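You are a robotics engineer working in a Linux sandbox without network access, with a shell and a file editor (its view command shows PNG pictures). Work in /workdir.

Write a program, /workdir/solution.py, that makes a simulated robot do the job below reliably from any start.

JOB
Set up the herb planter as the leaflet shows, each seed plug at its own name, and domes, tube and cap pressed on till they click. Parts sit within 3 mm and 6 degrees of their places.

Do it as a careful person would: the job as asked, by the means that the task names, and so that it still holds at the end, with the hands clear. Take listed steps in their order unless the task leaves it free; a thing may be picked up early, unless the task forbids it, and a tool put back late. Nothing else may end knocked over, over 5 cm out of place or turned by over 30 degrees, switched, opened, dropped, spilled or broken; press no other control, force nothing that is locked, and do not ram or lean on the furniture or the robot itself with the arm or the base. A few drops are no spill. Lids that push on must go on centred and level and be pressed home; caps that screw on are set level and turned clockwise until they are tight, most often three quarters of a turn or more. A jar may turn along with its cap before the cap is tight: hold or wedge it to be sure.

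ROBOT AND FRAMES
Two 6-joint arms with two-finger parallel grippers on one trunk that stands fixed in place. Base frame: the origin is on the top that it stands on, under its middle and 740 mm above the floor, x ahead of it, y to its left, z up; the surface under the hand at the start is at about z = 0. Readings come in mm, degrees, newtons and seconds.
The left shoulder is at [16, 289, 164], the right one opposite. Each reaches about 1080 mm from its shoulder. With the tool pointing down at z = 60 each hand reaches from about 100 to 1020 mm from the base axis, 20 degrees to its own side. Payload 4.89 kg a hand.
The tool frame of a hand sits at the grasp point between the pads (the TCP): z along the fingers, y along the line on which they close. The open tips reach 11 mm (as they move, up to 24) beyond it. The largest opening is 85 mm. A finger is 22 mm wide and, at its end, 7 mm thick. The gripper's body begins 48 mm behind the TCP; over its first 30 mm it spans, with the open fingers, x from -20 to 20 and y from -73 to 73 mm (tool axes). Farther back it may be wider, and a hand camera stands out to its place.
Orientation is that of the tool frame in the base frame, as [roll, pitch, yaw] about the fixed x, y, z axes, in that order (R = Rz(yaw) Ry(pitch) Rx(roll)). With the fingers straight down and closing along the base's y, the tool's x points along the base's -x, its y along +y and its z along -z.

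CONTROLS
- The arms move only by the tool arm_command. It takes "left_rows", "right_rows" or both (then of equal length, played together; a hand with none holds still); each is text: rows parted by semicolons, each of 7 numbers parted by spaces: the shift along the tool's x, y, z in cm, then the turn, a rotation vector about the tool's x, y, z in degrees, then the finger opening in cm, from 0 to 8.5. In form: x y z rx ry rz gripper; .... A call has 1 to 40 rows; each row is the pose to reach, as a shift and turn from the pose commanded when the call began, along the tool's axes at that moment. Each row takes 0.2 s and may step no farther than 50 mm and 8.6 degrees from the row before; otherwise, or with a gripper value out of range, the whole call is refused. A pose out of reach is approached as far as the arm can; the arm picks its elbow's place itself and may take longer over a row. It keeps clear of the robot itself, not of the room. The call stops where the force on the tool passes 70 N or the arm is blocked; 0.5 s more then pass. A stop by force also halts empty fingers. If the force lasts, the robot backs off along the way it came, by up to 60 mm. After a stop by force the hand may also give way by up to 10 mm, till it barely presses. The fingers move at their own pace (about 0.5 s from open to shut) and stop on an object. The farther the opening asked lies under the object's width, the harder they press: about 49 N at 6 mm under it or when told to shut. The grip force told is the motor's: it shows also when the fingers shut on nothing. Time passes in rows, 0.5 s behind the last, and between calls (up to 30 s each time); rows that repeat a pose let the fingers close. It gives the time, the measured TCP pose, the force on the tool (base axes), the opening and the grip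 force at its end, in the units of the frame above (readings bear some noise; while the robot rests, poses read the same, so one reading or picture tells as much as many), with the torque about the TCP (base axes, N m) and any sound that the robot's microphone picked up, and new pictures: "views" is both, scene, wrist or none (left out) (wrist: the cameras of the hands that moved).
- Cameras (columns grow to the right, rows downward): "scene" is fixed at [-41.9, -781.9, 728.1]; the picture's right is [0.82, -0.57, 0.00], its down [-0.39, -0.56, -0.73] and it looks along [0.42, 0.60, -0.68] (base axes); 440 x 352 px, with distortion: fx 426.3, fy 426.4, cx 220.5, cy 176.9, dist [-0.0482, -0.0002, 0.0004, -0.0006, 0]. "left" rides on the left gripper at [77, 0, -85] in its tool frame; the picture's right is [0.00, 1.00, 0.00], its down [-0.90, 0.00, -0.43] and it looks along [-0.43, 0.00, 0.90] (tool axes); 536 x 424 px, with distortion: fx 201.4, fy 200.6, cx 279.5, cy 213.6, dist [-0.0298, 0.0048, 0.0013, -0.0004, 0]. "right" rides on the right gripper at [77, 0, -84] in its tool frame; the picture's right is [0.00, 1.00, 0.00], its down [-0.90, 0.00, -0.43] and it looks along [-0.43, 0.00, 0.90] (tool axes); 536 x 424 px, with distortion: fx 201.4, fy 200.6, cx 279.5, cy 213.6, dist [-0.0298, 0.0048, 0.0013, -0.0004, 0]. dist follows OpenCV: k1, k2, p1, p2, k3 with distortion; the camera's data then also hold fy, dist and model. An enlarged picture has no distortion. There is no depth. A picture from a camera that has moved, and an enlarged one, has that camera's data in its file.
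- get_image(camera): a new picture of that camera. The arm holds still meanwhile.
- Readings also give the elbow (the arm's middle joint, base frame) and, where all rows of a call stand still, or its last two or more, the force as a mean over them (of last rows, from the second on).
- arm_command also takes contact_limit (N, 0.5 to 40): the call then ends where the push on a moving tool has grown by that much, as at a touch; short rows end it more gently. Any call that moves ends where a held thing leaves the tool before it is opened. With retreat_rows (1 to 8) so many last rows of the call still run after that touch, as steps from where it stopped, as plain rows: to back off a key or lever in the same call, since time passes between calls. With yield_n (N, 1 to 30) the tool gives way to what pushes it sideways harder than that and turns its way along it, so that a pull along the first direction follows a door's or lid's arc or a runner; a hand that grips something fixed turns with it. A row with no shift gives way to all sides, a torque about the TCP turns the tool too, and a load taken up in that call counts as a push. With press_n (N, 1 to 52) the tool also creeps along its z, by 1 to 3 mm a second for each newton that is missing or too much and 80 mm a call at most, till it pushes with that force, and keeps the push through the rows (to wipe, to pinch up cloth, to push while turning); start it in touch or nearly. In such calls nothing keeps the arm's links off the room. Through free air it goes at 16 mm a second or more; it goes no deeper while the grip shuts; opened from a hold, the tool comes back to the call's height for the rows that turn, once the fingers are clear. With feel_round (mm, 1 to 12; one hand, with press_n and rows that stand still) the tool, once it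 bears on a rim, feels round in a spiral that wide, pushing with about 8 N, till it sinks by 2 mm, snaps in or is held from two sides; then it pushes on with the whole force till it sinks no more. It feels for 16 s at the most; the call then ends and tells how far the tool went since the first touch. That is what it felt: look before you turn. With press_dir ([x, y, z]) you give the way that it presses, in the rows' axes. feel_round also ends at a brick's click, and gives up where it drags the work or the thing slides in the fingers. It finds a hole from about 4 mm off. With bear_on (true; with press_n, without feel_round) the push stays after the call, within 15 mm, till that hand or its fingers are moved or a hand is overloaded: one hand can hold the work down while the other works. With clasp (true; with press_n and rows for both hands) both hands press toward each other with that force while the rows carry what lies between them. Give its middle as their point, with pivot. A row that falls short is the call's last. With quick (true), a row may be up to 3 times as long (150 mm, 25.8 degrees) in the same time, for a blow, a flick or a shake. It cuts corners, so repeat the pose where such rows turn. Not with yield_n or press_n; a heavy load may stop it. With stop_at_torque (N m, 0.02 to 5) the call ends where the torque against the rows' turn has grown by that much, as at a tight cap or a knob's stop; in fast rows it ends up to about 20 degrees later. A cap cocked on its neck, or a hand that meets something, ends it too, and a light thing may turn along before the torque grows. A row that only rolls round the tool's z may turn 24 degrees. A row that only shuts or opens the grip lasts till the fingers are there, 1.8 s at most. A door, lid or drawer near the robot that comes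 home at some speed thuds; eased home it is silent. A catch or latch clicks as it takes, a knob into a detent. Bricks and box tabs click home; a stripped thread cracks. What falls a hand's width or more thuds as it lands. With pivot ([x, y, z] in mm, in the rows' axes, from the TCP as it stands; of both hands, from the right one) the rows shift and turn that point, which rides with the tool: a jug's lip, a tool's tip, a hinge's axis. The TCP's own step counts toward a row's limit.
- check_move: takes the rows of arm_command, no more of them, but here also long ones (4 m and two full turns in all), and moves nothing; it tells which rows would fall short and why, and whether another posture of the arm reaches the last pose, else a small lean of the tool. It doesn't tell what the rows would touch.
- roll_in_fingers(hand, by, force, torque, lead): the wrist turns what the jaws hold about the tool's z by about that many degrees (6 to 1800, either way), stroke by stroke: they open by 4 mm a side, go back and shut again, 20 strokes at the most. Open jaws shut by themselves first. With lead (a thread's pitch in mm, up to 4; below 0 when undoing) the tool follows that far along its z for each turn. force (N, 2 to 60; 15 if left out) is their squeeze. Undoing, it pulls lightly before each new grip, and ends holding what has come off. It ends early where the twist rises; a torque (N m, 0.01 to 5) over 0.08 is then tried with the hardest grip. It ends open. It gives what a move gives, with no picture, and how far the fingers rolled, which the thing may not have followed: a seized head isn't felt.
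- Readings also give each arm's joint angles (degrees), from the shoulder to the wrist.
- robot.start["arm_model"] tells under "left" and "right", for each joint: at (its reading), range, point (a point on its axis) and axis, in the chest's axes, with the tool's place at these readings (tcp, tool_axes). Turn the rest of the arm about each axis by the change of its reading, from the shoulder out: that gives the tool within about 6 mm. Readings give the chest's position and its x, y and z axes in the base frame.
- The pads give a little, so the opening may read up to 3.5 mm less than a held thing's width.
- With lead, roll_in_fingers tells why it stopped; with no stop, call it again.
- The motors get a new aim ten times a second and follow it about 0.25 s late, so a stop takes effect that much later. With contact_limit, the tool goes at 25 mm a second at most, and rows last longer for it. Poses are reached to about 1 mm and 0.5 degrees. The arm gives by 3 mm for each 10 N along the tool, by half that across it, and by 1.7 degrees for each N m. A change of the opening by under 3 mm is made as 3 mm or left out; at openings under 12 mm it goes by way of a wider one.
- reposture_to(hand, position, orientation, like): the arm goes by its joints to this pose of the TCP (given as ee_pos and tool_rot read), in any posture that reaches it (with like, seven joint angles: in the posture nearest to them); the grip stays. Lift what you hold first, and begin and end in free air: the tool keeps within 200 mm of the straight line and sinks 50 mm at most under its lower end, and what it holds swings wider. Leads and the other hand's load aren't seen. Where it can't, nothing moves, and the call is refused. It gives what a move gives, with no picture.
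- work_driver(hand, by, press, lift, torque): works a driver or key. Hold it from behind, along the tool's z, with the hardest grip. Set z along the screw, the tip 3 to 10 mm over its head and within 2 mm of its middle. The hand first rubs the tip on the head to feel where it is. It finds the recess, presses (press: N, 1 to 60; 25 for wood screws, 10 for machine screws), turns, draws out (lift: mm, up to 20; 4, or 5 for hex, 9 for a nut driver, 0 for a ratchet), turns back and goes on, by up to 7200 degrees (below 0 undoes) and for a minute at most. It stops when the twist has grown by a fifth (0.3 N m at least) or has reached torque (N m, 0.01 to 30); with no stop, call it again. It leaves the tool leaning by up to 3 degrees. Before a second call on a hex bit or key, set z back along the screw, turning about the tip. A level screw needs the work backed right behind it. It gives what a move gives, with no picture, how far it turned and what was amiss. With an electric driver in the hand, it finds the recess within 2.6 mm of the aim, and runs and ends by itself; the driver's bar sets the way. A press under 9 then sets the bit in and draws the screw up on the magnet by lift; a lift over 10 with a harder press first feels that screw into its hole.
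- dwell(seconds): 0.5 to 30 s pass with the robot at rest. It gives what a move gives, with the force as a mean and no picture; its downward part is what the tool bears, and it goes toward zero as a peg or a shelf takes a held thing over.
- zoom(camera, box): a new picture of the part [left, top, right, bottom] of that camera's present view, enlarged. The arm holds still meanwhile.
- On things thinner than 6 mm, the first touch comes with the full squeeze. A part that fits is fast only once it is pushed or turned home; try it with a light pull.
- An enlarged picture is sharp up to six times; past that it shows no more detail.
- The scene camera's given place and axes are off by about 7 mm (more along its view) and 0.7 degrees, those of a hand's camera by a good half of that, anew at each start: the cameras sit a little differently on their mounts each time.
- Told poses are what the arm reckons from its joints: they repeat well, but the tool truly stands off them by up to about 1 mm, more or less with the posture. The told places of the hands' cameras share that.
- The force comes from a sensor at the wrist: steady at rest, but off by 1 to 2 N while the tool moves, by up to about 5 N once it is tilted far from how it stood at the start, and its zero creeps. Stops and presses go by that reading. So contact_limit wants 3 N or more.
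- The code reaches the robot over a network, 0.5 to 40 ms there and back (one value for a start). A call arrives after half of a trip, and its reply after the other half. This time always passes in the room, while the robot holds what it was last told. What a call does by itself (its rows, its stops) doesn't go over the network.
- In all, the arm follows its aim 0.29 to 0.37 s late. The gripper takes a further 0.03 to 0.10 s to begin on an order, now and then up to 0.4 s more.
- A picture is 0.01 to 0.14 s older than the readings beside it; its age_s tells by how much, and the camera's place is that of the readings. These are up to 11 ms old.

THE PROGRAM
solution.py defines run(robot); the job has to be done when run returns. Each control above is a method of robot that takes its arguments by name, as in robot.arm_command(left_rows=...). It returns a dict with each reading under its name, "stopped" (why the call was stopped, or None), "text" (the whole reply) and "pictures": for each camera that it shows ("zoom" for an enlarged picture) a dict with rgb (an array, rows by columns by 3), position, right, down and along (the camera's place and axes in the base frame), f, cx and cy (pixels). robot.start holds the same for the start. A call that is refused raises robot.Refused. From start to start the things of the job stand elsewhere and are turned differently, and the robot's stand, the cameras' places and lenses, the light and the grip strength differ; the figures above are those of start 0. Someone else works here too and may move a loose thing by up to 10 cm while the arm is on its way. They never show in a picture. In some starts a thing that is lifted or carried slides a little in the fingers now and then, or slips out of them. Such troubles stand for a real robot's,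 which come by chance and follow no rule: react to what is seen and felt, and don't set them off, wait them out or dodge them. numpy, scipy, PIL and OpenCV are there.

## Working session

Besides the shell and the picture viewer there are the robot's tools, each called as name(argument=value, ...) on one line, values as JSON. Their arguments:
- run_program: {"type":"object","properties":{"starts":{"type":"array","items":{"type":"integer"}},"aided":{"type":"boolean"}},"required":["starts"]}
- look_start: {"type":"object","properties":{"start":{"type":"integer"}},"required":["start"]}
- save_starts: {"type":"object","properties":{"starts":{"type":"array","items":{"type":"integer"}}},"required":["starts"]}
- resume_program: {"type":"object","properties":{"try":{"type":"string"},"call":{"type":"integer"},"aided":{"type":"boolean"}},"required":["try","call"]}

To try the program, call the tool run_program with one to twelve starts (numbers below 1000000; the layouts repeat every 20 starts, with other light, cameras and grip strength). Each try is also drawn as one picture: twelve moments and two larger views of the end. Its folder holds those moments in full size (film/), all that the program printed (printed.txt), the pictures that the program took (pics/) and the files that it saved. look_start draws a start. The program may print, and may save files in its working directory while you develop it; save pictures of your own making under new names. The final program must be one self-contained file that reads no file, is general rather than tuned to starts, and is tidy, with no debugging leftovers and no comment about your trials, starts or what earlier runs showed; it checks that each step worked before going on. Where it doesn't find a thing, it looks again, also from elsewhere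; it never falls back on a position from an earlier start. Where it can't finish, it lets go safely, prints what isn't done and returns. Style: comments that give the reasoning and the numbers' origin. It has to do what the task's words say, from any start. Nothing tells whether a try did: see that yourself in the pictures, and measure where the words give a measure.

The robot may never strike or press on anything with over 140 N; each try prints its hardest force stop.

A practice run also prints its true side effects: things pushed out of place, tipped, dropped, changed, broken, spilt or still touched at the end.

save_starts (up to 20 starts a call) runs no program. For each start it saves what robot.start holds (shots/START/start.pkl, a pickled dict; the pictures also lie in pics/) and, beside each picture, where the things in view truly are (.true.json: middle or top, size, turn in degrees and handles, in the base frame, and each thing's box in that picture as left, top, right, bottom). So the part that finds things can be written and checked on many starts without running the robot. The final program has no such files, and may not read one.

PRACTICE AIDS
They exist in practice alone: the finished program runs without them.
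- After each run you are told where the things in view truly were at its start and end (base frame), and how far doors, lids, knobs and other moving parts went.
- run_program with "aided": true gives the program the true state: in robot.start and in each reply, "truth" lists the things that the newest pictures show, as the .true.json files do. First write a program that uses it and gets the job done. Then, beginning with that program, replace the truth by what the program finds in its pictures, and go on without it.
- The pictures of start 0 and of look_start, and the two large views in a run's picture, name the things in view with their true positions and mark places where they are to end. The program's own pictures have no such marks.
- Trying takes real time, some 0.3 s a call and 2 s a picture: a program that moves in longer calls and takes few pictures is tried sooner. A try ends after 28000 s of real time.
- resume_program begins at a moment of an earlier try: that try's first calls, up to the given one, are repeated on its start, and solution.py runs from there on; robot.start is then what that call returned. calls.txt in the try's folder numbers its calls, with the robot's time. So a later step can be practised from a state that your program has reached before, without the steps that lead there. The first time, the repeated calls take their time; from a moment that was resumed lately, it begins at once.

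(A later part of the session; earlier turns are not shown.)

```bash
cd /workdir && cat dev/spy.py dev/t.py dev/ed.py; ls runs/017_start14; grep -c . runs/017_*/trace.txt; grep -n "PRINT\|hand_over\|DROPS" runs/017_*/trace.txt | cut -c1-200
```

```text
# ---- development wrapper
import pickle, time, sys as _sys, traceback
np.set_printoptions(precision=1,suppress=True,linewidth=200)
LOG=[]; TR=[]; JOB=[]
def tr(*a): TR.append(' '.join(str(round(x,2)) if isinstance(x,float) else str(x) for x in a))
def who():
    f=_sys._getframe(2); n=[]
    while f and f.f_code.co_name not in('work','_run','run'):
        if f.f_code.co_name not in('g','w','send','<lambda>'): n.append(f.f_code.co_name)
        f=f.f_back
    return '/'.join(n[::-1])
class Spy:
    def __init__(s,r): s.r=r; s.start=r.start; s.Refused=r.Refused; s.n=0
    def __getattr__(s,n):
        f=getattr(s.r,n)
        def g(**k):
            z=f(**k); s.n+=1; j=JOB[0]; h=j.table.left if 'left_rows' in k else j.table.right if 'right_rows' in k else j.hand; a=h.name; st=j.step.name if j.step else ''
            if n=='zoom':
                LOG.append(dict(tag=st+' '+who(),arm=a,pic=z['pictures']['zoom'],truth=z.get('truth'),p=h.tool[:3,3],R=h.tool[:3,:3],w=h.width,corr=h.correction,held=j.held,trough=j.table.trough,done=[x.done for x in j.steps],n=s.n)); tr(s.n,st,who(),'PIC',len(LOG)-1)
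            elif n=='check_move':
                if 'short' in z['text']: tr(s.n,st,who(),z['text'][:110])
            else: tr(s.n,z['t'],st,who(),z[a+'_ee_pos'],z[a+'_tool_rot'],'F',z[a+'_ft_force'],'w',z[a+'_width'],z[a+'_grip_force'],k.get('press_n',''),'FEEL' if 'feel_round' in k else '',(z['stopped'] or '')[:75],z.get('heard',''),*[v[:70] for q,v in z.items() if 'out of reach' in q])
            return z
        return g
_fit=fit
def fit(model,spread,reach,hiders=()):
    x,m=_fit(model,spread,reach,hiders); w=who()
    if '/find/' not in w and 'calibrate/fit_pose' not in w: tr('     fit',w,x,m)
    return x,m
def hook(o,n,post):
    f=getattr(o,n)
    def w(*a,**k):
        t=time.process_time(); r=f(*a,**k); post(r,time.process_time()-t,*a); return r
    setattr(o,n,w)
NAME={v:k for k,v in list(globals().items())+list(PLUGS.items()) if isinstance(v,Shape)}
hook(Job,'__init__',lambda r,t,j,*a:JOB.append(j))
hook(Table,'note_parts',lambda r,t,T,*a:tr('     loose',t,*['%s %.2f %s %d;'%(NAME[s.shape],s.score,middle_of(s.shape,s.pose).round(),angle(s.pose[:3,2],UP)) for s in T.loose]))
hook(Table,'find_planter',lambda r,t,T:tr('     planter',t,T.trough[:3,3],heading(T.trough[:3,0]),'leaflet',None if T.leaflet is None else T.leaflet[:3,3],'trays',[p[:2,3] for p in T.trays]))
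hook(Table,'calibrate',lambda r,t,T:tr('     calib',T.hand.correction[:3,3],turn_of(T.hand.correction[:3,:3]),T.trough[:3,3],heading(T.trough[:3,0])))
hook(Job,'measure',lambda r,t,*a:tr('     part',r[:3,3],angle(r[:3,2],UP)))
hook(Job,'sight_seat',lambda r,t,*a:tr('     seat',r[:3,3]))
_print=print
def print(*a): tr('PRINT',*a); _print(*a)
_run=run
def run(robot):
    try: _run(Spy(robot))
    except Exception: print(traceback.format_exc()[-900:])
    finally:
        pickle.dump(LOG,open('log.pkl','wb')); open('trace.txt','w').write('\n'.join(TR)+'\n')
def _truth(r,t,T,*a):
    if LOG and LOG[-1]['truth'] and JOB[0].step and JOB[0].step.setbacks:
        tr('     TRUTH',*['%s %s %d;'%(t['name'].split()[0 if 'plug' in t['name'] else -1],np.array(t['centre']).astype(int),t['tilt']) for t in LOG[-1]['truth'] if 'tilt' in t and (t['tilt']>8 or JOB[0].step.name.split()[0 if JOB[0].step.name[-1] in '123' else -1] in t['name'])])
hook(Table,'note_parts',_truth)
import glob,pickle,json,time,sys
import numpy as np
np.set_printoptions(precision=2,suppress=True,linewidth=170)
for f in sorted(glob.glob('/workdir/src/*.py')): exec(compile(open(f).read(),f,'exec'))
MOUNT0=pose([76.5,0.4,-84],np.array([[0,1,0],[-0.9027,0,-0.4303],[-0.4303,0,0.9027]]).T)
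def vfile(f,opening=85,corr=np.eye(4)):
    c=json.load(open(f+'.json')); c['rgb']=cv2.imread(f+'.png')[:,:,::-1].copy()
    cam=pose(c['position'],np.array([c['right'],c['down'],c['along']]).T)
    return View(c,cam@inverse(MOUNT0),opening,corr)
def vlog(l,corr=np.eye(4)): return View(l['pic'],pose(l['p'],l['R']),l['w'],corr)
SH={'herb trough':TROUGH,'cork float':FLOAT,'oak pot deck':DECK,'seed cup':CUP,'basil seed plug':PLUGS['green'],'chives seed plug':PLUGS['purple'],'thyme seed plug':PLUGS['yellow'],'seed dome':DOME,'water level tube':TUBE,'filler cap':CAP}
def tpose(t):
    sh=SH[t['name']]; z=t['foot_top_z'][0] if not t['tilt'] else t['centre'][2]-sh.height/2
    return pose([*t['centre'][:2],z],turn(UP*t['yaw']))
def draw(v,items,sc=1,hid=[],txt=None,col=(0,255,255)):
    im=cv2.resize(v.rgb[:,:,::-1],None,fx=sc,fy=sc,interpolation=cv2.INTER_CUBIC if sc>=1 else cv2.INTER_AREA).copy()
    for sh,p in items:
        P=apply(p,sh.outline(apply(inverse(p),v.camera[:3,3]))[0]); P=P[v.sees(P,list(items)+hid)]
        for u in (v.project(P)+0.5)*sc-0.5: cv2.circle(im,tuple(int(round(a*16)) for a in u),12 if sc>=1 else 4,col,-1,cv2.LINE_AA,4)
    im=im[::-1,::-1].copy()
    if txt: cv2.putText(im,txt,(3,14),0,0.45,(255,255,255),1)
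    return im
def tile(ims,cols,out='/workdir/pics/a.png'):
    h=max(i.shape[0] for i in ims); w=max(i.shape[1] for i in ims)
    M=np.zeros((h*((len(ims)+cols-1)//cols),w*cols,3),np.uint8)
    for k,i in enumerate(ims): M[k//cols*h:k//cols*h+i.shape[0],k%cols*w:k%cols*w+i.shape[1]]=i
    cv2.imwrite(out,M)
import glob
def sub(a,b,c=1):
    hits=[f for f in sorted(glob.glob('/workdir/src/*.py')) if a in open(f).read()]
    assert len(hits)==1,(hits,a)
    s=open(hits[0]).read(); assert s.count(a)==c,(s.count(a),a); open(hits[0],'w').write(s.replace(a,b))
def between(a,b,new):
    hits=[f for f in sorted(glob.glob('/workdir/src/*.py')) if a in open(f).read()]
    assert len(hits)==1,(hits,a)
    s=open(hits[0]).read(); i=s.index(a); j=s.index(b,i+1) if b else len(s); open(hits[0],'w').write(s[:i]+new+s[j:])
calls.txt
film
film.png
log.pkl
pics
printed.txt
solution.py
trace.txt
runs/017_start11/trace.txt:1032
runs/017_start13/trace.txt:1031
runs/017_start14/trace.txt:1073
runs/017_start17/trace.txt:1023
runs/017_start19/trace.txt:881
runs/017_start2/trace.txt:1073
runs/017_start11/trace.txt:1:DROPS {'R': <random.Random object at 0x562753ccfa80>, 'float': 0.6978436350671647, 'cup 3': 0.34021800880532355, 'yellow plug': 0.953000696559082, 'dome 3': 0.133915116104
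runs/017_start11/trace.txt:75:PRINT float: DROPPED
runs/017_start11/trace.txt:134:69 141.0 float hand_over/rise/_dmove/move [262.2, 70.6, 280.6] [179.9, -7.1, -91.1] F [-0.3, 0.1, -1.1] w 29.7 34.3    
runs/017_start11/trace.txt:135:71 float hand_over/meeting/reaches right hand would fall short: row 5 (row 5: joint 6 at its end (1 is at the shoulder); short by 31.0 mm and 13.
runs/017_start11/trace.txt:136:74 146.5 float hand_over/_dmove/move [420.0, 10.4, 297.5] [-163.5, 38.0, 115.9] F [-1.1, 0.8, -2.2] w 29.7 34.5    
runs/017_start11/trace.txt:137:75 147.9 float hand_over/_dmove/move [440.6, 3.7, 299.7] [-179.9, 45.4, 90.2] F [-0.9, 0.7, -2.2] w 29.7 33.9    
runs/017_start11/trace.txt:138:76 float hand_over/measure_held/look PIC 23
runs/017_start11/trace.txt:139:     fit hand_over/measure_held [ 0.1 -0.1  0.   0.  -0.3 -0.   0. ] 0.26
runs/017_start11/trace.txt:140:     fit hand_over/measure_held [-1.2 -0.2 -1.  -0.  -4.   0.1  0. ] 0.67
runs/017_start11/trace.txt:141:     fit hand_over/measure_held [-1.2 -0.2 -1.  -0.  -4.1  0.1  0. ] 0.66
runs/017_start11/trace.txt:142:77 151.9 float hand_over/_dmove/move [439.0, -119.7, 413.4] [139.3, 0.3, 179.8] F [-0.9, -0.7, 0.4] w 24.1 0.0    
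runs/017_start11/trace.txt:143:78 155.7 float hand_over/touch [440.8, -67.5, 353.6] [139.3, 0.2, -179.7] F [-1.6, -0.9, 0.6] w 24.1 0.0    
runs/017_start11/trace.txt:144:79 156.8 float hand_over/close_on/grip [440.9, -67.5, 354.1] [139.0, 0.1, -179.7] F [-1.1, -1.5, 0.3] w 11.9 35.9    
runs/017_start11/trace.txt:145:80 157.8 float hand_over/grip [440.4, 4.0, 299.4] [179.8, 45.1, 90.0] F [-1.2, 0.5, -2.3] w 42.0 0.1    
runs/017_start11/trace.txt:146:81 159.8 float hand_over/_dmove/move [440.5, 60.8, 355.8] [179.8, 45.1, 90.0] F [-0.6, 0.2, -2.5] w 42.0 0.0    
runs/017_start11/trace.txt:147:82 164.1 float hand_over/park/_dmove/move [401.5, 620.0, 341.0] [179.9, -0.2, 179.8] F [-0.2, -0.8, 0.0] w 85.0 0.0    
runs/017_start11/trace.txt:293:PRINT cup 3: DROPPED
runs/017_start11/trace.txt:352:205 346.0 cup 3 hand_over/rise/_dmove/move [330.9, 150.6, 279.8] [-179.9, -4.4, 77.0] F [-0.2, -0.7, -0.3] w 38.8 35.2    
runs/017_start11/trace.txt:353:208 348.3 cup 3 hand_over/_dmove/move [379.5, -5.8, 313.9] [179.8, 37.7, 89.6] F [-1.3, 0.8, -1.9] w 38.8 35.6    
runs/017_start11/trace.txt:354:209 cup 3 hand_over/measure_held/look PIC 50
runs/017_start11/trace.txt:355:     fit hand_over/measure_held [ 0.2 -0.2  0.   0.  -0.4 -0.   0. ] 0.7
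runs/017_start11/trace.txt:356:     fit hand_over/measure_held [ 0.4 -0.2 -0.2  0.  -0.9 -0.   0. ] 0.71
runs/017_start11/trace.txt:357:     fit hand_over/measure_held [ 0.4 -0.2 -0.2  0.  -0.9 -0.   0. ] 0.71
runs/017_start11/trace.txt:358:210 353.6 cup 3 hand_over/_dmove/move [381.5, -165.9, 387.3] [-151.4, 13.9, -23.4] F [-0.9, -0.8, 0.2] w 59.1 0.2    
runs/017_start11/trace.txt:359:211 355.3 cup 3 hand_over/_dmove/move [378.4, -86.0, 396.0] [-142.8, 0.0, -0.1] F [-1.2, -0.8, 0.3] w 59.1 0.1    
runs/017_start11/trace.txt:360:212 359.1 cup 3 hand_over/touch [378.6, -38.9, 332.1] [-142.8, 0.1, -0.2] F [-1.1, -0.7, 0.4] w 59.1 0.0    
runs/017_start11/trace.txt:361:213 361.2 cup 3 hand_over/close_on/grip [379.0, -38.9, 332.4] [-142.9, 0.1, -0.1] F [-2.7, -2.9, 0.5] w 45.8 40.3    
runs/017_start11/trace.txt:362:214 362.2 cup 3 hand_over/grip [379.1, -6.0, 313.9] [179.8, 37.7, 89.6] F [-1.3, 0.7, -1.9] w 50.8 0.0    
runs/017_start11/trace.txt:363:215 364.2 cup 3 hand_over/_dmove/move [379.6, 42.7, 376.2] [179.8, 37.7, 89.6] F [-1.1, 0.2, -1.9] w 50.8 0.0    
runs/017_start11/trace.txt:364:216 368.5 cup 3 hand_over/park/_dmove/move [399.0, 619.9, 341.4] [-179.9, 0.1, -179.9] F [-0.2, -0.5, 0.1] w 85.0 0.0    
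runs/017_start11/trace.txt:467:PRINT yellow plug: DROPPED
runs/017_start11/trace.txt:526:309 497.7 yellow plug hand_over/rise/_dmove/move [345.7, -195.9, 279.9] [164.4, -14.5, 160.3] F [-0.5, -0.7, -0.2] w 26.9 19.2    
runs/017_start11/trace.txt:527:312 501.9 yellow plug hand_over/_dmove/move [380.0, -0.5, 311.3] [179.7, 37.6, -90.2] F [-1.2, -1.0, 0.1] w 26.9 18.5    
runs/017_start11/trace.txt:528:313 yellow plug hand_over/measure_held/look PIC 70
runs/017_start11/trace.txt:529:     fit hand_over/measure_held [ 0.  -0.1  0.1 -0.  -0.   0.2  0. ] 0.81
runs/017_start11/trace.txt:530:     fit hand_over/measure_held [-0.1 -0.1  0.2 -0.  -0.1  0.2  0. ] 0.81
runs/017_start11/trace.txt:531:     fit hand_over/measure_held [-0.1 -0.1  0.2 -0.  -0.1  0.2  0. ] 0.81
runs/017_start11/trace.txt:532:314 506.0 yellow plug hand_over/_dmove/move [379.5, 87.0, 391.9] [-142.9, -0.1, 179.9] F [-1.2, 0.6, -2.2] w 39.2 0.1    
runs/017_start11/trace.txt:533:315 509.9 yellow plug hand_over/touch [380.8, 37.8, 328.8] [-142.5, -0.4, -179.7] F [-1.4, 0.6, -1.9] w 39.2 0.0    
runs/017_start11/trace.txt:534:316 511.1 yellow plug hand_over/close_on/grip [380.6, 38.2, 328.9] [-142.5, -0.4, -179.7] F [-1.2, 0.2, -1.5] w 26.2 18.6    
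runs/017_start11/trace.txt:535:317 512.1 yellow plug hand_over/grip [380.0, -0.6, 311.1] [179.6, 37.5, -90.2] F [-1.5, -1.1, 0.4] w 38.8 0.0    
runs/017_start11/trace.txt:536:318 514.2 yellow plug hand_over/_dmove/move [380.8, -49.5, 374.8] [179.6, 37.5, -90.2] F [-1.4, -0.3, -0.1] w 38.8 0.0    
runs/017_start11/trace.txt:537:319 518.4 yellow plug hand_over/park/_dmove/move [399.6, -619.7, 340.8] [-180.0, -0.3, 179.8] F [-0.2, 0.0, -0.1] w 85.0 0.0    
runs/017_start11/trace.txt:645:PRINT dome 3: it isn't where it was seen
runs/017_start11/trace.txt:708:PRINT dome 3: DROPPED
runs/017_start11/trace.txt:767:441 698.0 dome 3 hand_over/rise/_dmove/move [552.6, -533.6, 279.9] [-179.3, -38.4, 165.8] F [1.4, -0.9, 0.4] w 43.8 14.3    
runs/017_start11/trace.txt:768:443 dome 3 hand_over/meeting/reaches left hand would fall short: row 5, 6, 7 (row 5: joint 6 at its end (1 is at the shoulder); short by 16.0 mm an
runs/017_start11/trace.txt:769:446 703.3 dome 3 hand_over/_dmove/move [440.9, -4.2, 288.2] [-179.1, 75.2, -89.0] F [-2.0, -0.9, 0.5] w 43.8 14.4    
runs/017_start11/trace.txt:770:447 dome 3 hand_over/measure_held/look PIC 92
runs/017_start11/trace.txt:771:     fit hand_over/measure_held [ 0.1  0.1  0.2  0.  -0.   0.   0.8] 0.61
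runs/017_start11/trace.txt:772:     fit hand_over/measure_held [-0.3  0.1  0.7  0.  -0.2  0.   0.6] 0.62
runs/017_start11/trace.txt:773:     fit hand_over/measure_held [0.9 0.1 0.2 0.  2.6 0.  0.8] 0.62
runs/017_start11/trace.txt:774:448 707.1 dome 3 hand_over/_dmove/move [440.7, 103.7, 308.2] [-105.1, 0.3, -179.9] F [-0.8, 0.3, -4.3] w 58.8 0.0    
runs/017_start11/trace.txt:775:449 711.0 dome 3 hand_over/touch [440.6, 26.4, 287.7] [-105.2, 0.2, -180.0] F [-0.3, 0.6, -4.0] w 58.8 0.0    
runs/017_start11/trace.txt:776:450 712.0 dome 3 hand_over/close_on/grip [440.6, 26.6, 288.2] [-105.1, 0.3, 180.0] F [-0.5, 0.7, -2.7] w 44.8 17.0    
runs/017_start11/trace.txt:777:451 713.0 dome 3 hand_over/grip [441.2, -4.5, 287.9] [-179.3, 75.1, -89.3] F [-2.0, -1.0, 0.6] w 55.6 0.1    
runs/017_start11/trace.txt:778:452 715.1 dome 3 hand_over/_dmove/move [440.7, -81.8, 308.7] [-179.3, 75.1, -89.3] F [-1.3, -0.2, 0.0] w 55.6 0.0    
runs/017_start11/trace.txt:779:453 719.9 dome 3 hand_over/park/_dmove/move [399.1, -620.2, 338.8] [180.0, -0.1, 179.8] F [-0.5, -0.4, -0.1] w 85.0 0.0    
runs/017_start11/trace.txt:821:PRINT tube: DROPPED
runs/017_start11/trace.txt:880:505 802.3 tube hand_over/rise/_dmove/move [258.9, 172.5, 279.5] [179.9, -7.4, -95.6] F [-1.1, -0.2, -0.9] w 30.8 32.3    
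runs/017_start11/trace.txt:881:508 807.5 tube hand_over/_dmove/move [366.3, 22.1, 298.6] [-163.4, 37.4, 116.0] F [-1.8, 0.5, -2.2] w 30.8 32.7    
runs/017_start11/trace.txt:882:509 809.0 tube hand_over/_dmove/move [380.0, 2.3, 300.7] [-179.9, 45.0, 90.1] F [-1.5, 0.5, -2.6] w 30.8 32.9    
runs/017_start11/trace.txt:883:510 tube hand_over/measure_held/look PIC 101
runs/017_start11/trace.txt:884:     fit hand_over/measure_held [ 0.7 -0.2  0.8  0.  -0.2  0.   0. ] 0.71
runs/017_start11/trace.txt:885:     fit hand_over/measure_held [ 0.5 -0.2  1.1  0.  -0.3  0.   0. ] 0.72
runs/017_start11/trace.txt:886:     fit hand_over/measure_held [ 0.5 -0.2  1.1  0.  -0.3  0.   0. ] 0.72
runs/017_start11/trace.txt:887:511 814.5 tube hand_over/_dmove/move [382.1, -168.0, 367.4] [-144.8, 15.6, -20.8] F [-1.8, -1.2, 0.0] w 36.4 0.1    
runs/017_start11/trace.txt:888:512 816.2 tube hand_over/_dmove/move [379.2, -92.7, 371.7] [-135.5, 0.1, -0.2] F [-1.7, -1.2, 0.4] w 36.4 0.0    
runs/017_start11/trace.txt:889:513 820.0 tube hand_over/touch [379.3, -36.8, 314.9] [-135.5, 0.1, -0.3] F [-1.7, -1.2, 0.4] w 36.4 0.0    
runs/017_start11/trace.txt:890:514 821.2 tube hand_over/close_on/grip [379.3, -36.8, 315.1] [-135.4, 0.1, 0.2] F [-1.5, -1.7, 0.7] w 22.8 33.4    
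runs/017_start11/trace.txt:891:515 822.3 tube hand_over/grip [379.9, 2.3, 300.6] [-179.9, 44.9, 90.2] F [-1.4, 0.6, -2.6] w 42.7 0.0    
< truncated lines 177-316 >
...e.txt:346:197 353.9 cup 3 hand_over/close_on/grip [380.2, -44.5, 326.6] [153.9, 0.2, 179.9] F [-0.2, -1.0, 0.6] w 45.6 49.7    
runs/017_start17/trace.txt:347:198 355.0 cup 3 hand_over/grip [379.5, -7.3, 313.8] [-180.0, 37.6, 90.2] F [-1.4, 0.7, -0.7] w 50.4 0.0    
runs/017_start17/trace.txt:348:199 357.0 cup 3 hand_over/_dmove/move [380.0, 41.1, 376.7] [-180.0, 37.6, 90.2] F [-1.1, 1.0, -0.8] w 50.4 0.0    
runs/017_start17/trace.txt:349:200 361.2 cup 3 hand_over/park/_dmove/move [399.4, 619.9, 340.3] [-179.9, -0.1, -179.9] F [-0.4, -0.3, 0.9] w 85.2 0.0    
runs/017_start17/trace.txt:385:PRINT green plug: DROPPED
runs/017_start17/trace.txt:444:245 423.9 green plug hand_over/rise/_dmove/move [333.8, -222.7, 280.1] [180.0, -15.0, 176.7] F [-0.3, 0.1, -1.6] w 26.9 17.6    
runs/017_start17/trace.txt:445:248 427.9 green plug hand_over/_dmove/move [380.2, 1.7, 310.0] [-179.7, 37.6, -89.7] F [0.3, -0.6, 0.2] w 26.9 17.7    
runs/017_start17/trace.txt:446:249 green plug hand_over/measure_held/look PIC 59
runs/017_start17/trace.txt:447:     fit hand_over/measure_held [ 0.2  0.3  0.3 -0.   0.   0.   0. ] 0.79
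runs/017_start17/trace.txt:448:     fit hand_over/measure_held [ 0.2  0.3  0.3 -0.   0.   0.   0. ] 0.79
runs/017_start17/trace.txt:449:     fit hand_over/measure_held [ 0.2  0.3  0.3 -0.   0.   0.   0. ] 0.78
runs/017_start17/trace.txt:450:250 432.0 green plug hand_over/_dmove/move [378.5, 85.6, 393.9] [-142.9, 0.2, -180.0] F [-1.6, 0.3, -0.1] w 39.1 0.1    
runs/017_start17/trace.txt:451:251 436.0 green plug hand_over/touch [379.2, 37.4, 330.2] [-142.9, 0.3, -180.0] F [-1.4, 0.9, -0.5] w 39.1 0.0    
runs/017_start17/trace.txt:452:252 437.2 green plug hand_over/close_on/grip [379.2, 37.7, 330.3] [-142.9, 0.3, -180.0] F [-0.9, 1.0, -0.2] w 26.9 18.4    
runs/017_start17/trace.txt:453:253 438.2 green plug hand_over/grip [380.3, 1.5, 309.9] [-179.7, 37.5, -89.8] F [0.4, -0.7, 0.2] w 38.9 0.0    
runs/017_start17/trace.txt:454:254 440.3 green plug hand_over/_dmove/move [379.9, -47.7, 373.4] [-179.7, 37.5, -89.8] F [1.0, -0.4, -0.6] w 38.9 0.1    
runs/017_start17/trace.txt:455:255 444.5 green plug hand_over/park/_dmove/move [398.5, -620.5, 339.4] [179.7, -0.2, 179.8] F [0.4, 0.2, -1.0] w 85.2 0.0    
runs/017_start17/trace.txt:557:PRINT dome 1: DROPPED
runs/017_start17/trace.txt:697:382 628.5 dome 2 hand_over/rise/_dmove/move [434.5, -495.8, 280.4] [-179.9, -29.8, -179.5] F [0.0, -0.2, -0.7] w 43.7 17.9    
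runs/017_start17/trace.txt:698:384 dome 2 hand_over/meeting/reaches left hand would fall short: row 5, 6, 7 (row 5: joint 6 at its end (1 is at the shoulder); short by 28.0 mm an
runs/017_start17/trace.txt:699:387 633.6 dome 2 hand_over/_dmove/move [381.0, -4.5, 285.7] [180.0, 74.9, -90.1] F [2.1, -0.4, 0.2] w 43.2 16.7    
runs/017_start17/trace.txt:700:388 dome 2 hand_over/measure_held/look PIC 85
runs/017_start17/trace.txt:701:     fit hand_over/measure_held [ 1.2  0.3  1.1  0.  -0.4  0.   0.7] 0.62
runs/017_start17/trace.txt:702:     fit hand_over/measure_held [ 1.   0.3  1.5  0.  -0.8  0.   0.6] 0.66
runs/017_start17/trace.txt:703:     fit hand_over/measure_held [ 0.2  0.3  1.6  0.  -3.   0.   0.5] 0.65
runs/017_start17/trace.txt:704:389 637.4 dome 2 hand_over/_dmove/move [380.7, 103.6, 306.2] [-105.6, -0.2, 179.7] F [-2.3, 1.1, -1.0] w 59.3 0.0    
runs/017_start17/trace.txt:705:390 641.2 dome 2 hand_over/touch [380.1, 27.0, 284.5] [-105.6, -0.1, 179.7] F [-2.6, 1.1, -1.1] w 59.3 0.0    
runs/017_start17/trace.txt:706:391 642.8 dome 2 hand_over/close_on/grip [380.1, 27.2, 284.7] [-105.6, -0.2, 179.8] F [-2.3, 1.2, -0.3] w 43.9 22.8    
runs/017_start17/trace.txt:707:392 643.9 dome 2 hand_over/grip [381.0, -4.8, 285.5] [-179.9, 74.8, -90.1] F [1.9, -0.1, 0.4] w 55.7 0.0    
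runs/017_start17/trace.txt:708:393 645.9 dome 2 hand_over/_dmove/move [381.2, -81.1, 306.4] [-179.9, 74.8, -90.1] F [1.7, 0.3, -0.1] w 55.7 0.0    
runs/017_start17/trace.txt:709:394 650.7 dome 2 hand_over/park/_dmove/move [400.6, -619.9, 338.8] [179.9, 0.2, -179.8] F [-0.3, -0.1, -0.7] w 85.2 0.1    
runs/017_start17/trace.txt:834:PRINT tube: DROPPED
runs/017_start17/trace.txt:938:PRINT cap: DROPPED
runs/017_start17/trace.txt:1023:PRINT The planter is set up.
runs/017_start19/trace.txt:1:DROPS {'R': <random.Random object at 0x55d9414f2d70>, 'deck': 0.15039298813409355, 'cup 3': 0.47516317386375084, 'yellow plug': 0.4808177376286574, 'dome 2': 0.34216805215
runs/017_start19/trace.txt:111:PRINT deck: DROPPED
runs/017_start19/trace.txt:335:PRINT yellow plug: DROPPED
runs/017_start19/trace.txt:468:PRINT dome 2: DROPPED
runs/017_start19/trace.txt:610:371 588.2 dome 3 hand_over/rise/_dmove/move [260.3, -395.3, 280.2] [162.7, -49.5, -144.2] F [-0.5, 0.0, 0.0] w 43.7 19.4    
runs/017_start19/trace.txt:611:373 dome 3 hand_over/meeting/reaches left hand would fall short: row 5, 6, 7 (row 5: joint 6 at its end (1 is at the shoulder); short by 29.0 mm an
runs/017_start19/trace.txt:612:376 593.1 dome 3 hand_over/_dmove/move [379.6, -4.6, 286.1] [-179.6, 75.0, -89.7] F [-0.2, 0.0, 0.7] w 43.7 19.8    
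runs/017_start19/trace.txt:613:377 dome 3 hand_over/measure_held/look PIC 81
runs/017_start19/trace.txt:614:     fit hand_over/measure_held [ 0.   0.1  0.2 -0.   0.  -0.   0.9] 0.73
runs/017_start19/trace.txt:615:     fit hand_over/measure_held [-0.4  0.1  0.5  0.  -0.5  0.   0.7] 0.73
runs/017_start19/trace.txt:616:     fit hand_over/measure_held [-1.3  0.1  0.8  0.  -2.8  0.   0.5] 0.74
runs/017_start19/trace.txt:617:378 597.0 dome 3 hand_over/_dmove/move [378.7, 103.7, 307.4] [-105.5, 0.0, 179.8] F [3.4, 0.3, 1.8] w 59.1 0.1    
runs/017_start19/trace.txt:618:379 601.1 dome 3 hand_over/touch [378.5, 25.8, 286.6] [-105.3, 0.2, -179.8] F [3.0, 0.2, 1.1] w 59.1 0.1    
runs/017_start19/trace.txt:619:380 603.0 dome 3 hand_over/close_on/grip [378.5, 26.1, 286.6] [-105.2, 0.1, -179.8] F [2.9, 0.7, 1.0] w 44.5 23.7    
runs/017_start19/trace.txt:620:381 604.0 dome 3 hand_over/grip [379.7, -4.8, 285.8] [-179.5, 74.9, -89.7] F [-0.7, -0.1, 0.6] w 55.2 0.0    
runs/017_start19/trace.txt:621:382 606.1 dome 3 hand_over/_dmove/move [379.5, -82.0, 306.9] [-179.5, 75.0, -89.7] F [0.0, 0.3, 0.8] w 55.2 0.1    
runs/017_start19/trace.txt:622:383 611.0 dome 3 hand_over/park/_dmove/move [400.0, -620.3, 340.6] [-179.8, -0.1, 179.9] F [0.4, 0.2, -0.2] w 85.1 0.0    
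runs/017_start19/trace.txt:664:PRINT tube: DROPPED
runs/017_start19/trace.txt:730:439 708.1 tube hand_over/rise/_dmove/move [193.3, -125.6, 280.0] [-180.0, -6.9, -91.3] F [0.6, -0.2, -0.1] w 31.6 37.8    
runs/017_start19/trace.txt:731:442 710.4 tube hand_over/_dmove/move [380.0, -2.3, 300.4] [-179.8, 44.9, -89.8] F [-0.7, 0.0, 0.1] w 31.6 37.3    
runs/017_start19/trace.txt:732:443 tube hand_over/measure_held/look PIC 91
runs/017_start19/trace.txt:733:     fit hand_over/measure_held [ 0.2 -0.1  0.1 -0.  -0.  -0.1  0. ] 0.7
runs/017_start19/trace.txt:734:     fit hand_over/measure_held [ 0.3 -0.1  0.  -0.   0.  -0.1  0. ] 0.7
runs/017_start19/trace.txt:735:     fit hand_over/measure_held [ 0.3 -0.1  0.  -0.   0.  -0.1  0. ] 0.7
runs/017_start19/trace.txt:736:444 714.6 tube hand_over/_dmove/move [379.8, 93.4, 371.7] [-134.7, 0.1, -179.9] F [2.0, -0.1, 1.1] w 35.6 0.1    
runs/017_start19/trace.txt:737:445 718.4 tube hand_over/touch [380.6, 37.0, 314.9] [-134.7, 0.1, -179.9] F [1.6, 0.3, 1.8] w 35.6 0.1    
runs/017_start19/trace.txt:738:446 719.5 tube hand_over/close_on/grip [380.6, 36.9, 315.3] [-134.6, 0.1, -179.9] F [2.1, -0.6, 2.9] w 23.5 39.1    
runs/017_start19/trace.txt:739:447 720.6 tube hand_over/grip [380.0, -2.3, 300.9] [-179.9, 44.9, -89.9] F [-0.5, 0.0, 0.5] w 43.7 0.0    
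runs/017_start19/trace.txt:740:448 722.6 tube hand_over/_dmove/move [379.5, -58.5, 357.5] [-179.9, 44.9, -89.8] F [-0.5, 0.4, 0.3] w 43.7 0.0    
runs/017_start19/trace.txt:741:449 726.9 tube hand_over/park/_dmove/move [400.1, -619.4, 339.8] [179.9, -0.2, 179.9] F [0.4, 0.1, 0.2] w 85.1 0.1    
runs/017_start19/trace.txt:785:PRINT cap: DROPPED
runs/017_start19/trace.txt:843:503 803.0 cap hand_over/rise/_dmove/move [436.8, -418.5, 280.6] [-179.9, -29.8, -156.1] F [-0.2, -0.1, 0.0] w 30.8 39.4    
runs/017_start19/trace.txt:844:506 807.7 cap hand_over/_dmove/move [379.3, -12.7, 284.5] [-179.1, 74.9, -89.0] F [-0.2, -0.1, 0.6] w 30.8 39.3    
runs/017_start19/trace.txt:845:507 cap hand_over/measure_held/look PIC 100
runs/017_start19/trace.txt:846:     fit hand_over/measure_held [-0.9  0.2 -0.8  0.   0.1  0.   0. ] 0.58
runs/017_start19/trace.txt:847:     fit hand_over/measure_held [-1.9  0.1 -0.6  0.  -3.5  0.   0. ] 0.59
runs/017_start19/trace.txt:848:     fit hand_over/measure_held [-0.7  0.1 -1.2  0.   0.3  0.   0. ] 0.56
runs/017_start19/trace.txt:849:508 811.6 cap hand_over/_dmove/move [378.1, 102.7, 309.0] [-104.7, 0.5, 179.9] F [2.8, -0.6, 1.1] w 43.7 0.1    
runs/017_start19/trace.txt:850:509 815.7 cap hand_over/touch [378.7, 25.4, 286.0] [-104.8, 0.1, -179.8] F [2.7, -0.6, 1.5] w 43.7 0.1    
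runs/017_start19/trace.txt:851:510 816.8 cap hand_over/close_on/grip [378.7, 25.5, 286.3] [-104.7, 0.1, -179.8] F [2.9, -0.2, 3.1] w 30.8 41.3    
runs/017_start19/trace.txt:852:511 817.8 cap hand_over/grip [379.3, -12.8, 284.1] [-179.3, 74.8, -89.3] F [-0.2, -0.1, 0.7] w 42.8 0.1    
runs/017_start19/trace.txt:853:512 819.9 cap hand_over/_dmove/move [379.1, -89.8, 305.5] [-179.3, 74.8, -89.3] F [-0.2, 0.1, 0.7] w 42.8 0.1    
runs/017_start19/trace.txt:854:513 824.8 cap hand_over/park/_dmove/move [400.3, -619.6, 340.0] [179.8, 0.0, 179.9] F [0.5, 0.2, -0.2] w 85.1 0.0    
runs/017_start19/trace.txt:881:PRINT The planter is set up.
runs/017_start2/trace.txt:1:DROPS {'R': <random.Random object at 0x55b5549c3580>, 'float': 0.8143398346272352, 'cup 2': 0.10423338650857061, 'green plug': 0.7542561365607158, 'dome 2': 0.9081519771182
runs/017_start2/trace.txt:73:PRINT float: DROPPED
runs/017_start2/trace.txt:237:PRINT cup 2: it isn't where it was seen
runs/017_start2/trace.txt:300:PRINT cup 2: DROPPED
runs/017_start2/trace.txt:433:210 356.1 cup 3 hand_over/rise/_dmove/move [396.3, 294.2, 280.5] [179.8, -30.1, 165.5] F [1.0, -1.0, -2.2] w 38.7 31.2    
runs/017_start2/trace.txt:434:213 361.0 cup 3 hand_over/_dmove/move [380.0, -8.8, 292.6] [-179.1, 75.1, 90.8] F [1.4, -0.6, -2.0] w 38.7 30.7    
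runs/017_start2/trace.txt:435:214 cup 3 hand_over/measure_held/look PIC 55
runs/017_start2/trace.txt:436:     fit hand_over/measure_held [ 0.7  0.2  0.   0.1 -0.2  0.   0. ] 0.74
runs/017_start2/trace.txt:437:     fit hand_over/measure_held [ 1.   0.1 -0.3  0.1 -0.2  0.   0. ] 0.73
runs/017_start2/trace.txt:438:     fit hand_over/measure_held [ 1.   0.1 -0.3  0.1 -0.3  0.   0. ] 0.73
runs/017_start2/trace.txt:439:215 364.8 cup 3 hand_over/_dmove/move [379.8, -138.3, 318.5] [105.3, -0.3, 179.9] F [0.0, 0.3, 0.0] w 59.2 0.0    
runs/017_start2/trace.txt:440:216 368.6 cup 3 hand_over/touch [380.2, -61.6, 297.7] [105.3, -0.4, 179.7] F [-0.6, 0.6, -0.5] w 59.2 0.0    
runs/017_start2/trace.txt:441:217 369.6 cup 3 hand_over/close_on/grip [380.3, -61.6, 298.1] [105.2, -0.3, 179.7] F [-0.5, -1.1, 2.4] w 46.7 32.4    
runs/017_start2/trace.txt:442:218 370.7 cup 3 hand_over/grip [380.3, -8.8, 291.9] [-179.5, 75.3, 90.4] F [1.2, -0.3, -2.2] w 50.9 0.0    
runs/017_start2/trace.txt:443:219 372.7 cup 3 hand_over/_dmove/move [380.2, 69.4, 312.8] [-179.4, 75.2, 90.6] F [1.3, -1.0, -2.2] w 50.9 0.1    
runs/017_start2/trace.txt:444:220 377.6 cup 3 hand_over/park/_dmove/move [398.5, 620.4, 339.8] [-179.8, -0.1, 179.9] F [-0.6, -0.5, -0.8] w 85.1 0.0    
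runs/017_start2/trace.txt:480:PRINT green plug: DROPPED
runs/017_start2/trace.txt:539:265 444.1 green plug hand_over/rise/_dmove/move [536.4, -222.1, 280.3] [-164.7, 0.2, -98.0] F [0.5, 1.1, -0.6] w 26.9 16.6    
runs/017_start2/trace.txt:540:268 446.6 green plug hand_over/_dmove/move [381.2, 0.9, 307.9] [-179.9, 45.0, -89.7] F [0.1, -0.1, 0.8] w 26.9 17.2    
runs/017_start2/trace.txt:541:269 green plug hand_over/measure_held/look PIC 65
runs/017_start2/trace.txt:542:     fit hand_over/measure_held [ 0.2  1.   0.8  0.  -0.1  0.   0. ] 0.67
runs/017_start2/trace.txt:543:     fit hand_over/measure_held [-0.2  1.   1.3  0.  -0.5  0.   0. ] 0.69
runs/017_start2/trace.txt:544:     fit hand_over/measure_held [-0.3  1.   1.3  0.  -0.6  0.   0. ] 0.7
runs/017_start2/trace.txt:545:270 450.6 green plug hand_over/_dmove/move [379.2, 99.4, 381.5] [-135.3, 0.1, -179.7] F [0.4, 0.1, -1.5] w 39.2 0.0    
runs/017_start2/trace.txt:546:271 454.4 green plug hand_over/touch [379.9, 43.1, 324.3] [-135.3, 0.2, -179.7] F [0.3, -0.3, -1.3] w 39.2 0.1    
runs/017_start2/trace.txt:547:272 455.6 green plug hand_over/close_on/grip [379.9, 43.3, 324.4] [-135.2, 0.2, -179.7] F [0.6, 0.1, -1.1] w 26.9 17.8    
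runs/017_start2/trace.txt:548:273 456.7 green plug hand_over/grip [381.2, 0.8, 307.7] [-179.9, 44.9, -89.7] F [0.2, -0.2, 1.1] w 38.7 0.1    
runs/017_start2/trace.txt:549:274 458.7 green plug hand_over/_dmove/move [380.7, -55.7, 364.3] [-179.8, 45.0, -89.7] F [0.0, 0.7, 0.2] w 38.7 0.1    
runs/017_start2/trace.txt:550:275 462.9 green plug hand_over/park/_dmove/move [397.8, -619.8, 338.9] [-180.0, 0.0, 179.7] F [0.3, 0.6, 0.8] w 84.8 0.0    
runs/017_start2/trace.txt:692:PRINT dome 2: DROPPED
runs/017_start2/trace.txt:751:398 636.7 dome 2 hand_over/rise/_dmove/move [482.7, -278.4, 280.3] [-177.4, 5.5, -93.5] F [0.8, 0.1, 0.3] w 44.5 20.7    
runs/017_start2/trace.txt:752:401 639.5 dome 2 hand_over/_dmove/move [380.0, -4.8, 286.0] [179.6, 74.9, -90.2] F [0.1, 0.3, -0.9] w 44.5 20.6    
runs/017_start2/trace.txt:753:402 dome 2 hand_over/measure_held/look PIC 89
runs/017_start2/trace.txt:754:     fit hand_over/measure_held [ 0.4  1.1  0.5  0.  -0.1  0.   1.5] 0.64
runs/017_start2/trace.txt:755:     fit hand_over/measure_held [-0.2  1.1  1.   0.  -1.1  0.   1.3] 0.63
runs/017_start2/trace.txt:756:     fit hand_over/measure_held [1.3 1.  0.4 0.  2.3 0.  1.6] 0.6
runs/017_start2/trace.txt:757:403 643.4 dome 2 hand_over/_dmove/move [379.0, 103.9, 307.3] [-105.0, -0.3, -179.8] F [1.6, 0.0, -2.3] w 59.2 0.1    
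runs/017_start2/trace.txt:758:404 647.4 dome 2 hand_over/touch [379.0, 26.4, 287.1] [-105.1, -0.2, -179.7] F [1.2, 0.3, -2.3] w 59.2 0.0    
runs/017_start2/trace.txt:759:405 649.1 dome 2 hand_over/close_on/grip [379.0, 26.6, 285.7] [-105.3, -0.3, -179.7] F [1.1, -1.2, -2.4] w 44.8 21.9    
runs/017_start2/trace.txt:760:406 650.1 dome 2 hand_over/grip [379.9, -5.3, 286.1] [179.7, 75.0, -90.0] F [0.2, 0.7, -1.0] w 56.8 0.1    
runs/017_start2/trace.txt:761:407 652.1 dome 2 hand_over/_dmove/move [380.1, -82.0, 306.8] [180.0, 75.1, -90.0] F [0.3, 0.3, -0.5] w 56.8 0.1    
runs/017_start2/trace.txt:762:408 657.0 dome 2 hand_over/park/_dmove/move [400.3, -619.9, 340.6] [179.9, 0.0, 179.8] F [1.3, 0.5, 0.9] w 85.1 0.1    
runs/017_start2/trace.txt:886:PRINT tube: DROPPED
runs/017_start2/trace.txt:987:PRINT cap: DROPPED
runs/017_start2/trace.txt:1073:PRINT The planter is set up.
```

```bash
cd /workdir && grep -n "PRINT" runs/017_start14/trace.txt runs/017_start13/trace.txt | cut -c1-120; awk '/PRINT deck: DROPPED/{f=1} f&&/deck|fit|TRUTH|loose|part/{print; n++} n>62{exit}' runs/017_start14/trace.txt | grep -v "rise\|overview" | cut -c1-210
```

```text
runs/017_start14/trace.txt:96:PRINT deck: it isn't where it was seen
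runs/017_start14/trace.txt:108:PRINT deck: it isn't where it was seen
runs/017_start14/trace.txt:119:PRINT deck: it isn't where it was seen
runs/017_start14/trace.txt:134:PRINT deck: it isn't where it was seen
runs/017_start14/trace.txt:167:PRINT deck: DROPPED
runs/017_start14/trace.txt:291:PRINT cup 3: DROPPED
runs/017_start14/trace.txt:416:PRINT green plug: DROPPED
runs/017_start14/trace.txt:614:PRINT dome 1: DROPPED
runs/017_start14/trace.txt:875:PRINT tube: DROPPED
runs/017_start14/trace.txt:987:PRINT cap: DROPPED
runs/017_start14/trace.txt:1073:PRINT The planter is set up.
runs/017_start13/trace.txt:118:PRINT deck: DROPPED
runs/017_start13/trace.txt:208:PRINT cup 2: DROPPED
runs/017_start13/trace.txt:422:PRINT purple plug: DROPPED
runs/017_start13/trace.txt:562:PRINT dome 1: DROPPED
runs/017_start13/trace.txt:836:PRINT tube: DROPPED
runs/017_start13/trace.txt:947:PRINT cap: DROPPED
runs/017_start13/trace.txt:1031:PRINT The planter is set up.
PRINT deck: DROPPED
104 410.4 deck pick/grip [320.7, 112.0, 188.3] [-179.9, -0.6, -177.5] F [0.8, 0.5, 0.2] w 85.0 0.1    
     fit pick/seek/follow_planter/fit_pose [ 0.2 -1.3  0.   0.   0.  -0.4] 0.73
     loose 38.7 yellow 0.77 [ 198. -310.   27.] 0; CAP 0.68 [ 393. -303.   12.] 0; CUP 0.59 [296. 321.  32.] 0; TUBE 0.59 [205. 390.  29.] 0; CUP 0.58 [370. 111.  29.] 0; DECK 0.57 [341. 156.  11.] 6; CUP 0.56 
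     TRUTH deck [340 158  12] 13;
108 445.4 deck pick/locate/travel/_dmove/move [340.8, 156.7, 190.0] [-180.0, -0.1, 180.0] F [0.2, -0.5, 0.9] w 85.0 0.0    
109 deck pick/locate/measure/look PIC 37
     fit pick/locate/measure/fit_pose [-0.2  0.9 -1.2  5.5 -1.  -0.1] 0.68
     fit pick/locate/measure/fit_pose [-0.   0.1  0.   0.   0.   0. ] 0.66
     part [340.4 158.4   4.4] 11.68
111 447.0 deck pick/travel/_dmove/move [315.9, 153.7, 150.4] [168.3, 1.1, -179.7] F [-0.2, 0.7, 0.6] w 74.5 0.0    
112 448.9 deck pick/_dmove/move [315.7, 153.7, 62.7] [168.2, 0.6, -179.7] F [-0.2, 0.6, 0.8] w 74.5 0.1    
113 deck pick/measure/look PIC 38
     fit pick/measure/fit_pose [-0.1  0.2  0.3  0.9  0.3 -0. ] 0.61
     fit pick/measure/fit_pose [-0.3  0.4  0.   0.   0.   0. ] 0.66
     part [339.9 159.1   4.7] 12.54
114 450.3 deck pick/_dmove/move [316.0, 154.5, 54.5] [167.6, 0.2, -179.7] F [-0.3, 0.6, 0.7] w 74.5 0.0    
115 452.1 deck pick/touch [316.3, 154.4, 29.2] [167.6, 0.2, -179.7] F [0.6, 0.8, 1.3] w 74.5 0.0    
116 453.4 deck pick/close_on/grip [316.3, 154.4, 29.2] [167.6, 0.2, -179.7] F [0.3, 0.8, 1.0] w 56.2 42.1    
119 457.0 deck place/sight_seat/travel/_dmove/move [288.4, 74.2, 194.8] [-179.8, -0.1, -173.1] F [0.0, 0.1, -0.9] w 56.2 42.2    
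120 deck place/sight_seat/look PIC 39
     fit place/sight_seat/follow_planter/fit_pose [-0.6  0.2  0.   0.   0.  -0.1] 0.58
     fit place/sight_seat/sits/fit_pose [0.3 0.2 0.  0.  0.  0. ] 0.6
121 458.7 deck place/travel/_dmove/move [301.2, -29.6, 153.5] [-179.8, -0.1, -173.1] F [0.7, 0.5, -0.1] w 56.2 42.7    
122 deck place/measure_held/look PIC 40
     fit place/measure_held [ 0.4 -0.3 -0.8 -0.4  0.4  0.4  0. ] 0.6
     fit place/measure_held [ 0.4 -0.3 -0.8 -0.4  0.4  0.4  0. ] 0.59
     fit place/measure_held [ 0.4 -0.3 -0.8 -0.4  0.4  0.4  0. ] 0.59
123 460.0 deck place/travel/_dmove/move [301.3, -29.6, 154.6] [-179.7, 0.4, -172.6] F [0.8, -0.1, -0.5] w 56.2 42.4    
124 461.2 deck place/_dmove/move [301.4, -29.1, 144.2] [-179.7, 0.3, -172.6] F [0.5, -0.6, 0.1] w 56.2 41.9    
125 464.4 deck place/touch [301.0, -29.1, 93.2] [-179.4, 0.2, -172.9] F [0.5, 0.5, 1.5] w 56.2 42.5   stopped in row 12 (left hand): the force on the tool changed by as much as  
126 465.4 deck place/release/grip [301.0, -29.0, 93.1] [-179.5, 0.2, -173.0] F [0.2, 0.3, 0.4] w 67.1 0.1    
129 469.2 deck inspect/travel/_dmove/move [354.2, -22.3, 230.0] [180.0, -0.1, -172.9] F [0.4, -0.2, -0.2] w 85.0 0.1    
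130 deck inspect/look PIC 41
     fit inspect/sits/fit_pose [-0.2  0.3  0.   0.   0.   0. ] 0.62
     loose 1.52 yellow 0.77 [ 198. -310.   27.] 0; CAP 0.68 [ 393. -303.   12.] 0; CUP 0.63 [295. 404.  30.] 0; CUP 0.62 [295. 322.  28.] 0; TUBE 0.61 [205. 389.  27.] 0; purple 0.55 [ 144. -107.   28.] 0; CUP 
     fit pick/measure/fit_pose [-0.6  0.3 -1.5  0.   0.   0. ] 0.69
     fit pick/measure/fit_pose [-0.1  0.   0.   0.   0.   0. ] 0.77
     part [294.5 403.5   2.5] 0.0
     fit place/sight_seat/follow_planter/fit_pose [0.2 0.9 0.  0.  0.  0.1] 0.69
     fit place/sight_seat/fit_pose [ 0.  -0.1  0.   0.   0.   0. ] 0.74
     fit place/measure_held [ 0.6  0.  -0.8  0.1 -0.1  0.   0. ] 0.75
     fit place/measure_held [ 0.8  0.  -1.2  0.1 -0.1  0.   0. ] 0.76
     fit place/measure_held [ 0.8  0.  -1.2  0.1 -0.   0.   0. ] 0.76
     fit inspect/sits/fit_pose [0.7 0.  0.  0.  0.  0. ] 0.61
     loose 1.26 yellow 0.77 [ 198. -310.   27.] 0; CUP 0.68 [295. 321.  28.] 0; CAP 0.68 [ 393. -303.   12.] 0; TUBE 0.63 [205. 388.  28.] 0; purple 0.55 [ 144. -107.   28.] 0; CUP 0.53 [369. 117.  31.] 0; gree
     fit pick/measure/fit_pose [-0.5  0.3 -1.3  0.   0.   0. ] 0.71
     fit pick/measure/fit_pose [-0.1  0.   0.   0.   0.   0. ] 0.83
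     part [294.6 321.3   2.7] 0.0
     fit place/sight_seat/follow_planter/fit_pose [ 0.5 -0.1  0.   0.   0.  -0.2] 0.64
     fit place/sight_seat/fit_pose [-0.1 -0.   0.   0.   0.   0. ] 0.66
     fit place/measure_held [ 0.5  0.2 -0.1  0.1 -0.   0.   0. ] 0.72
     fit place/measure_held [ 0.7  0.2 -0.2  0.1 -0.   0.   0. ] 0.72
     fit place/measure_held [ 0.7  0.2 -0.2  0.1 -0.   0.   0. ] 0.72
     fit inspect/sits/fit_pose [ 0.2 -0.2  0.   0.   0.   0. ] 0.59
     fit pick/seek/follow_planter/fit_pose [ 0.1 -0.4  0.   0.   0.   0. ] 0.72
     loose 1.45 CUP 0.78 [371. 116.  29.] 0; yellow 0.77 [ 198. -310.   27.] 0; CAP 0.68 [ 393. -303.   12.] 0; TUBE 0.63 [205. 388.  28.] 0; purple 0.55 [ 144. -107.   28.] 0; green 0.53 [ 202. -390.   27.] 0;
```

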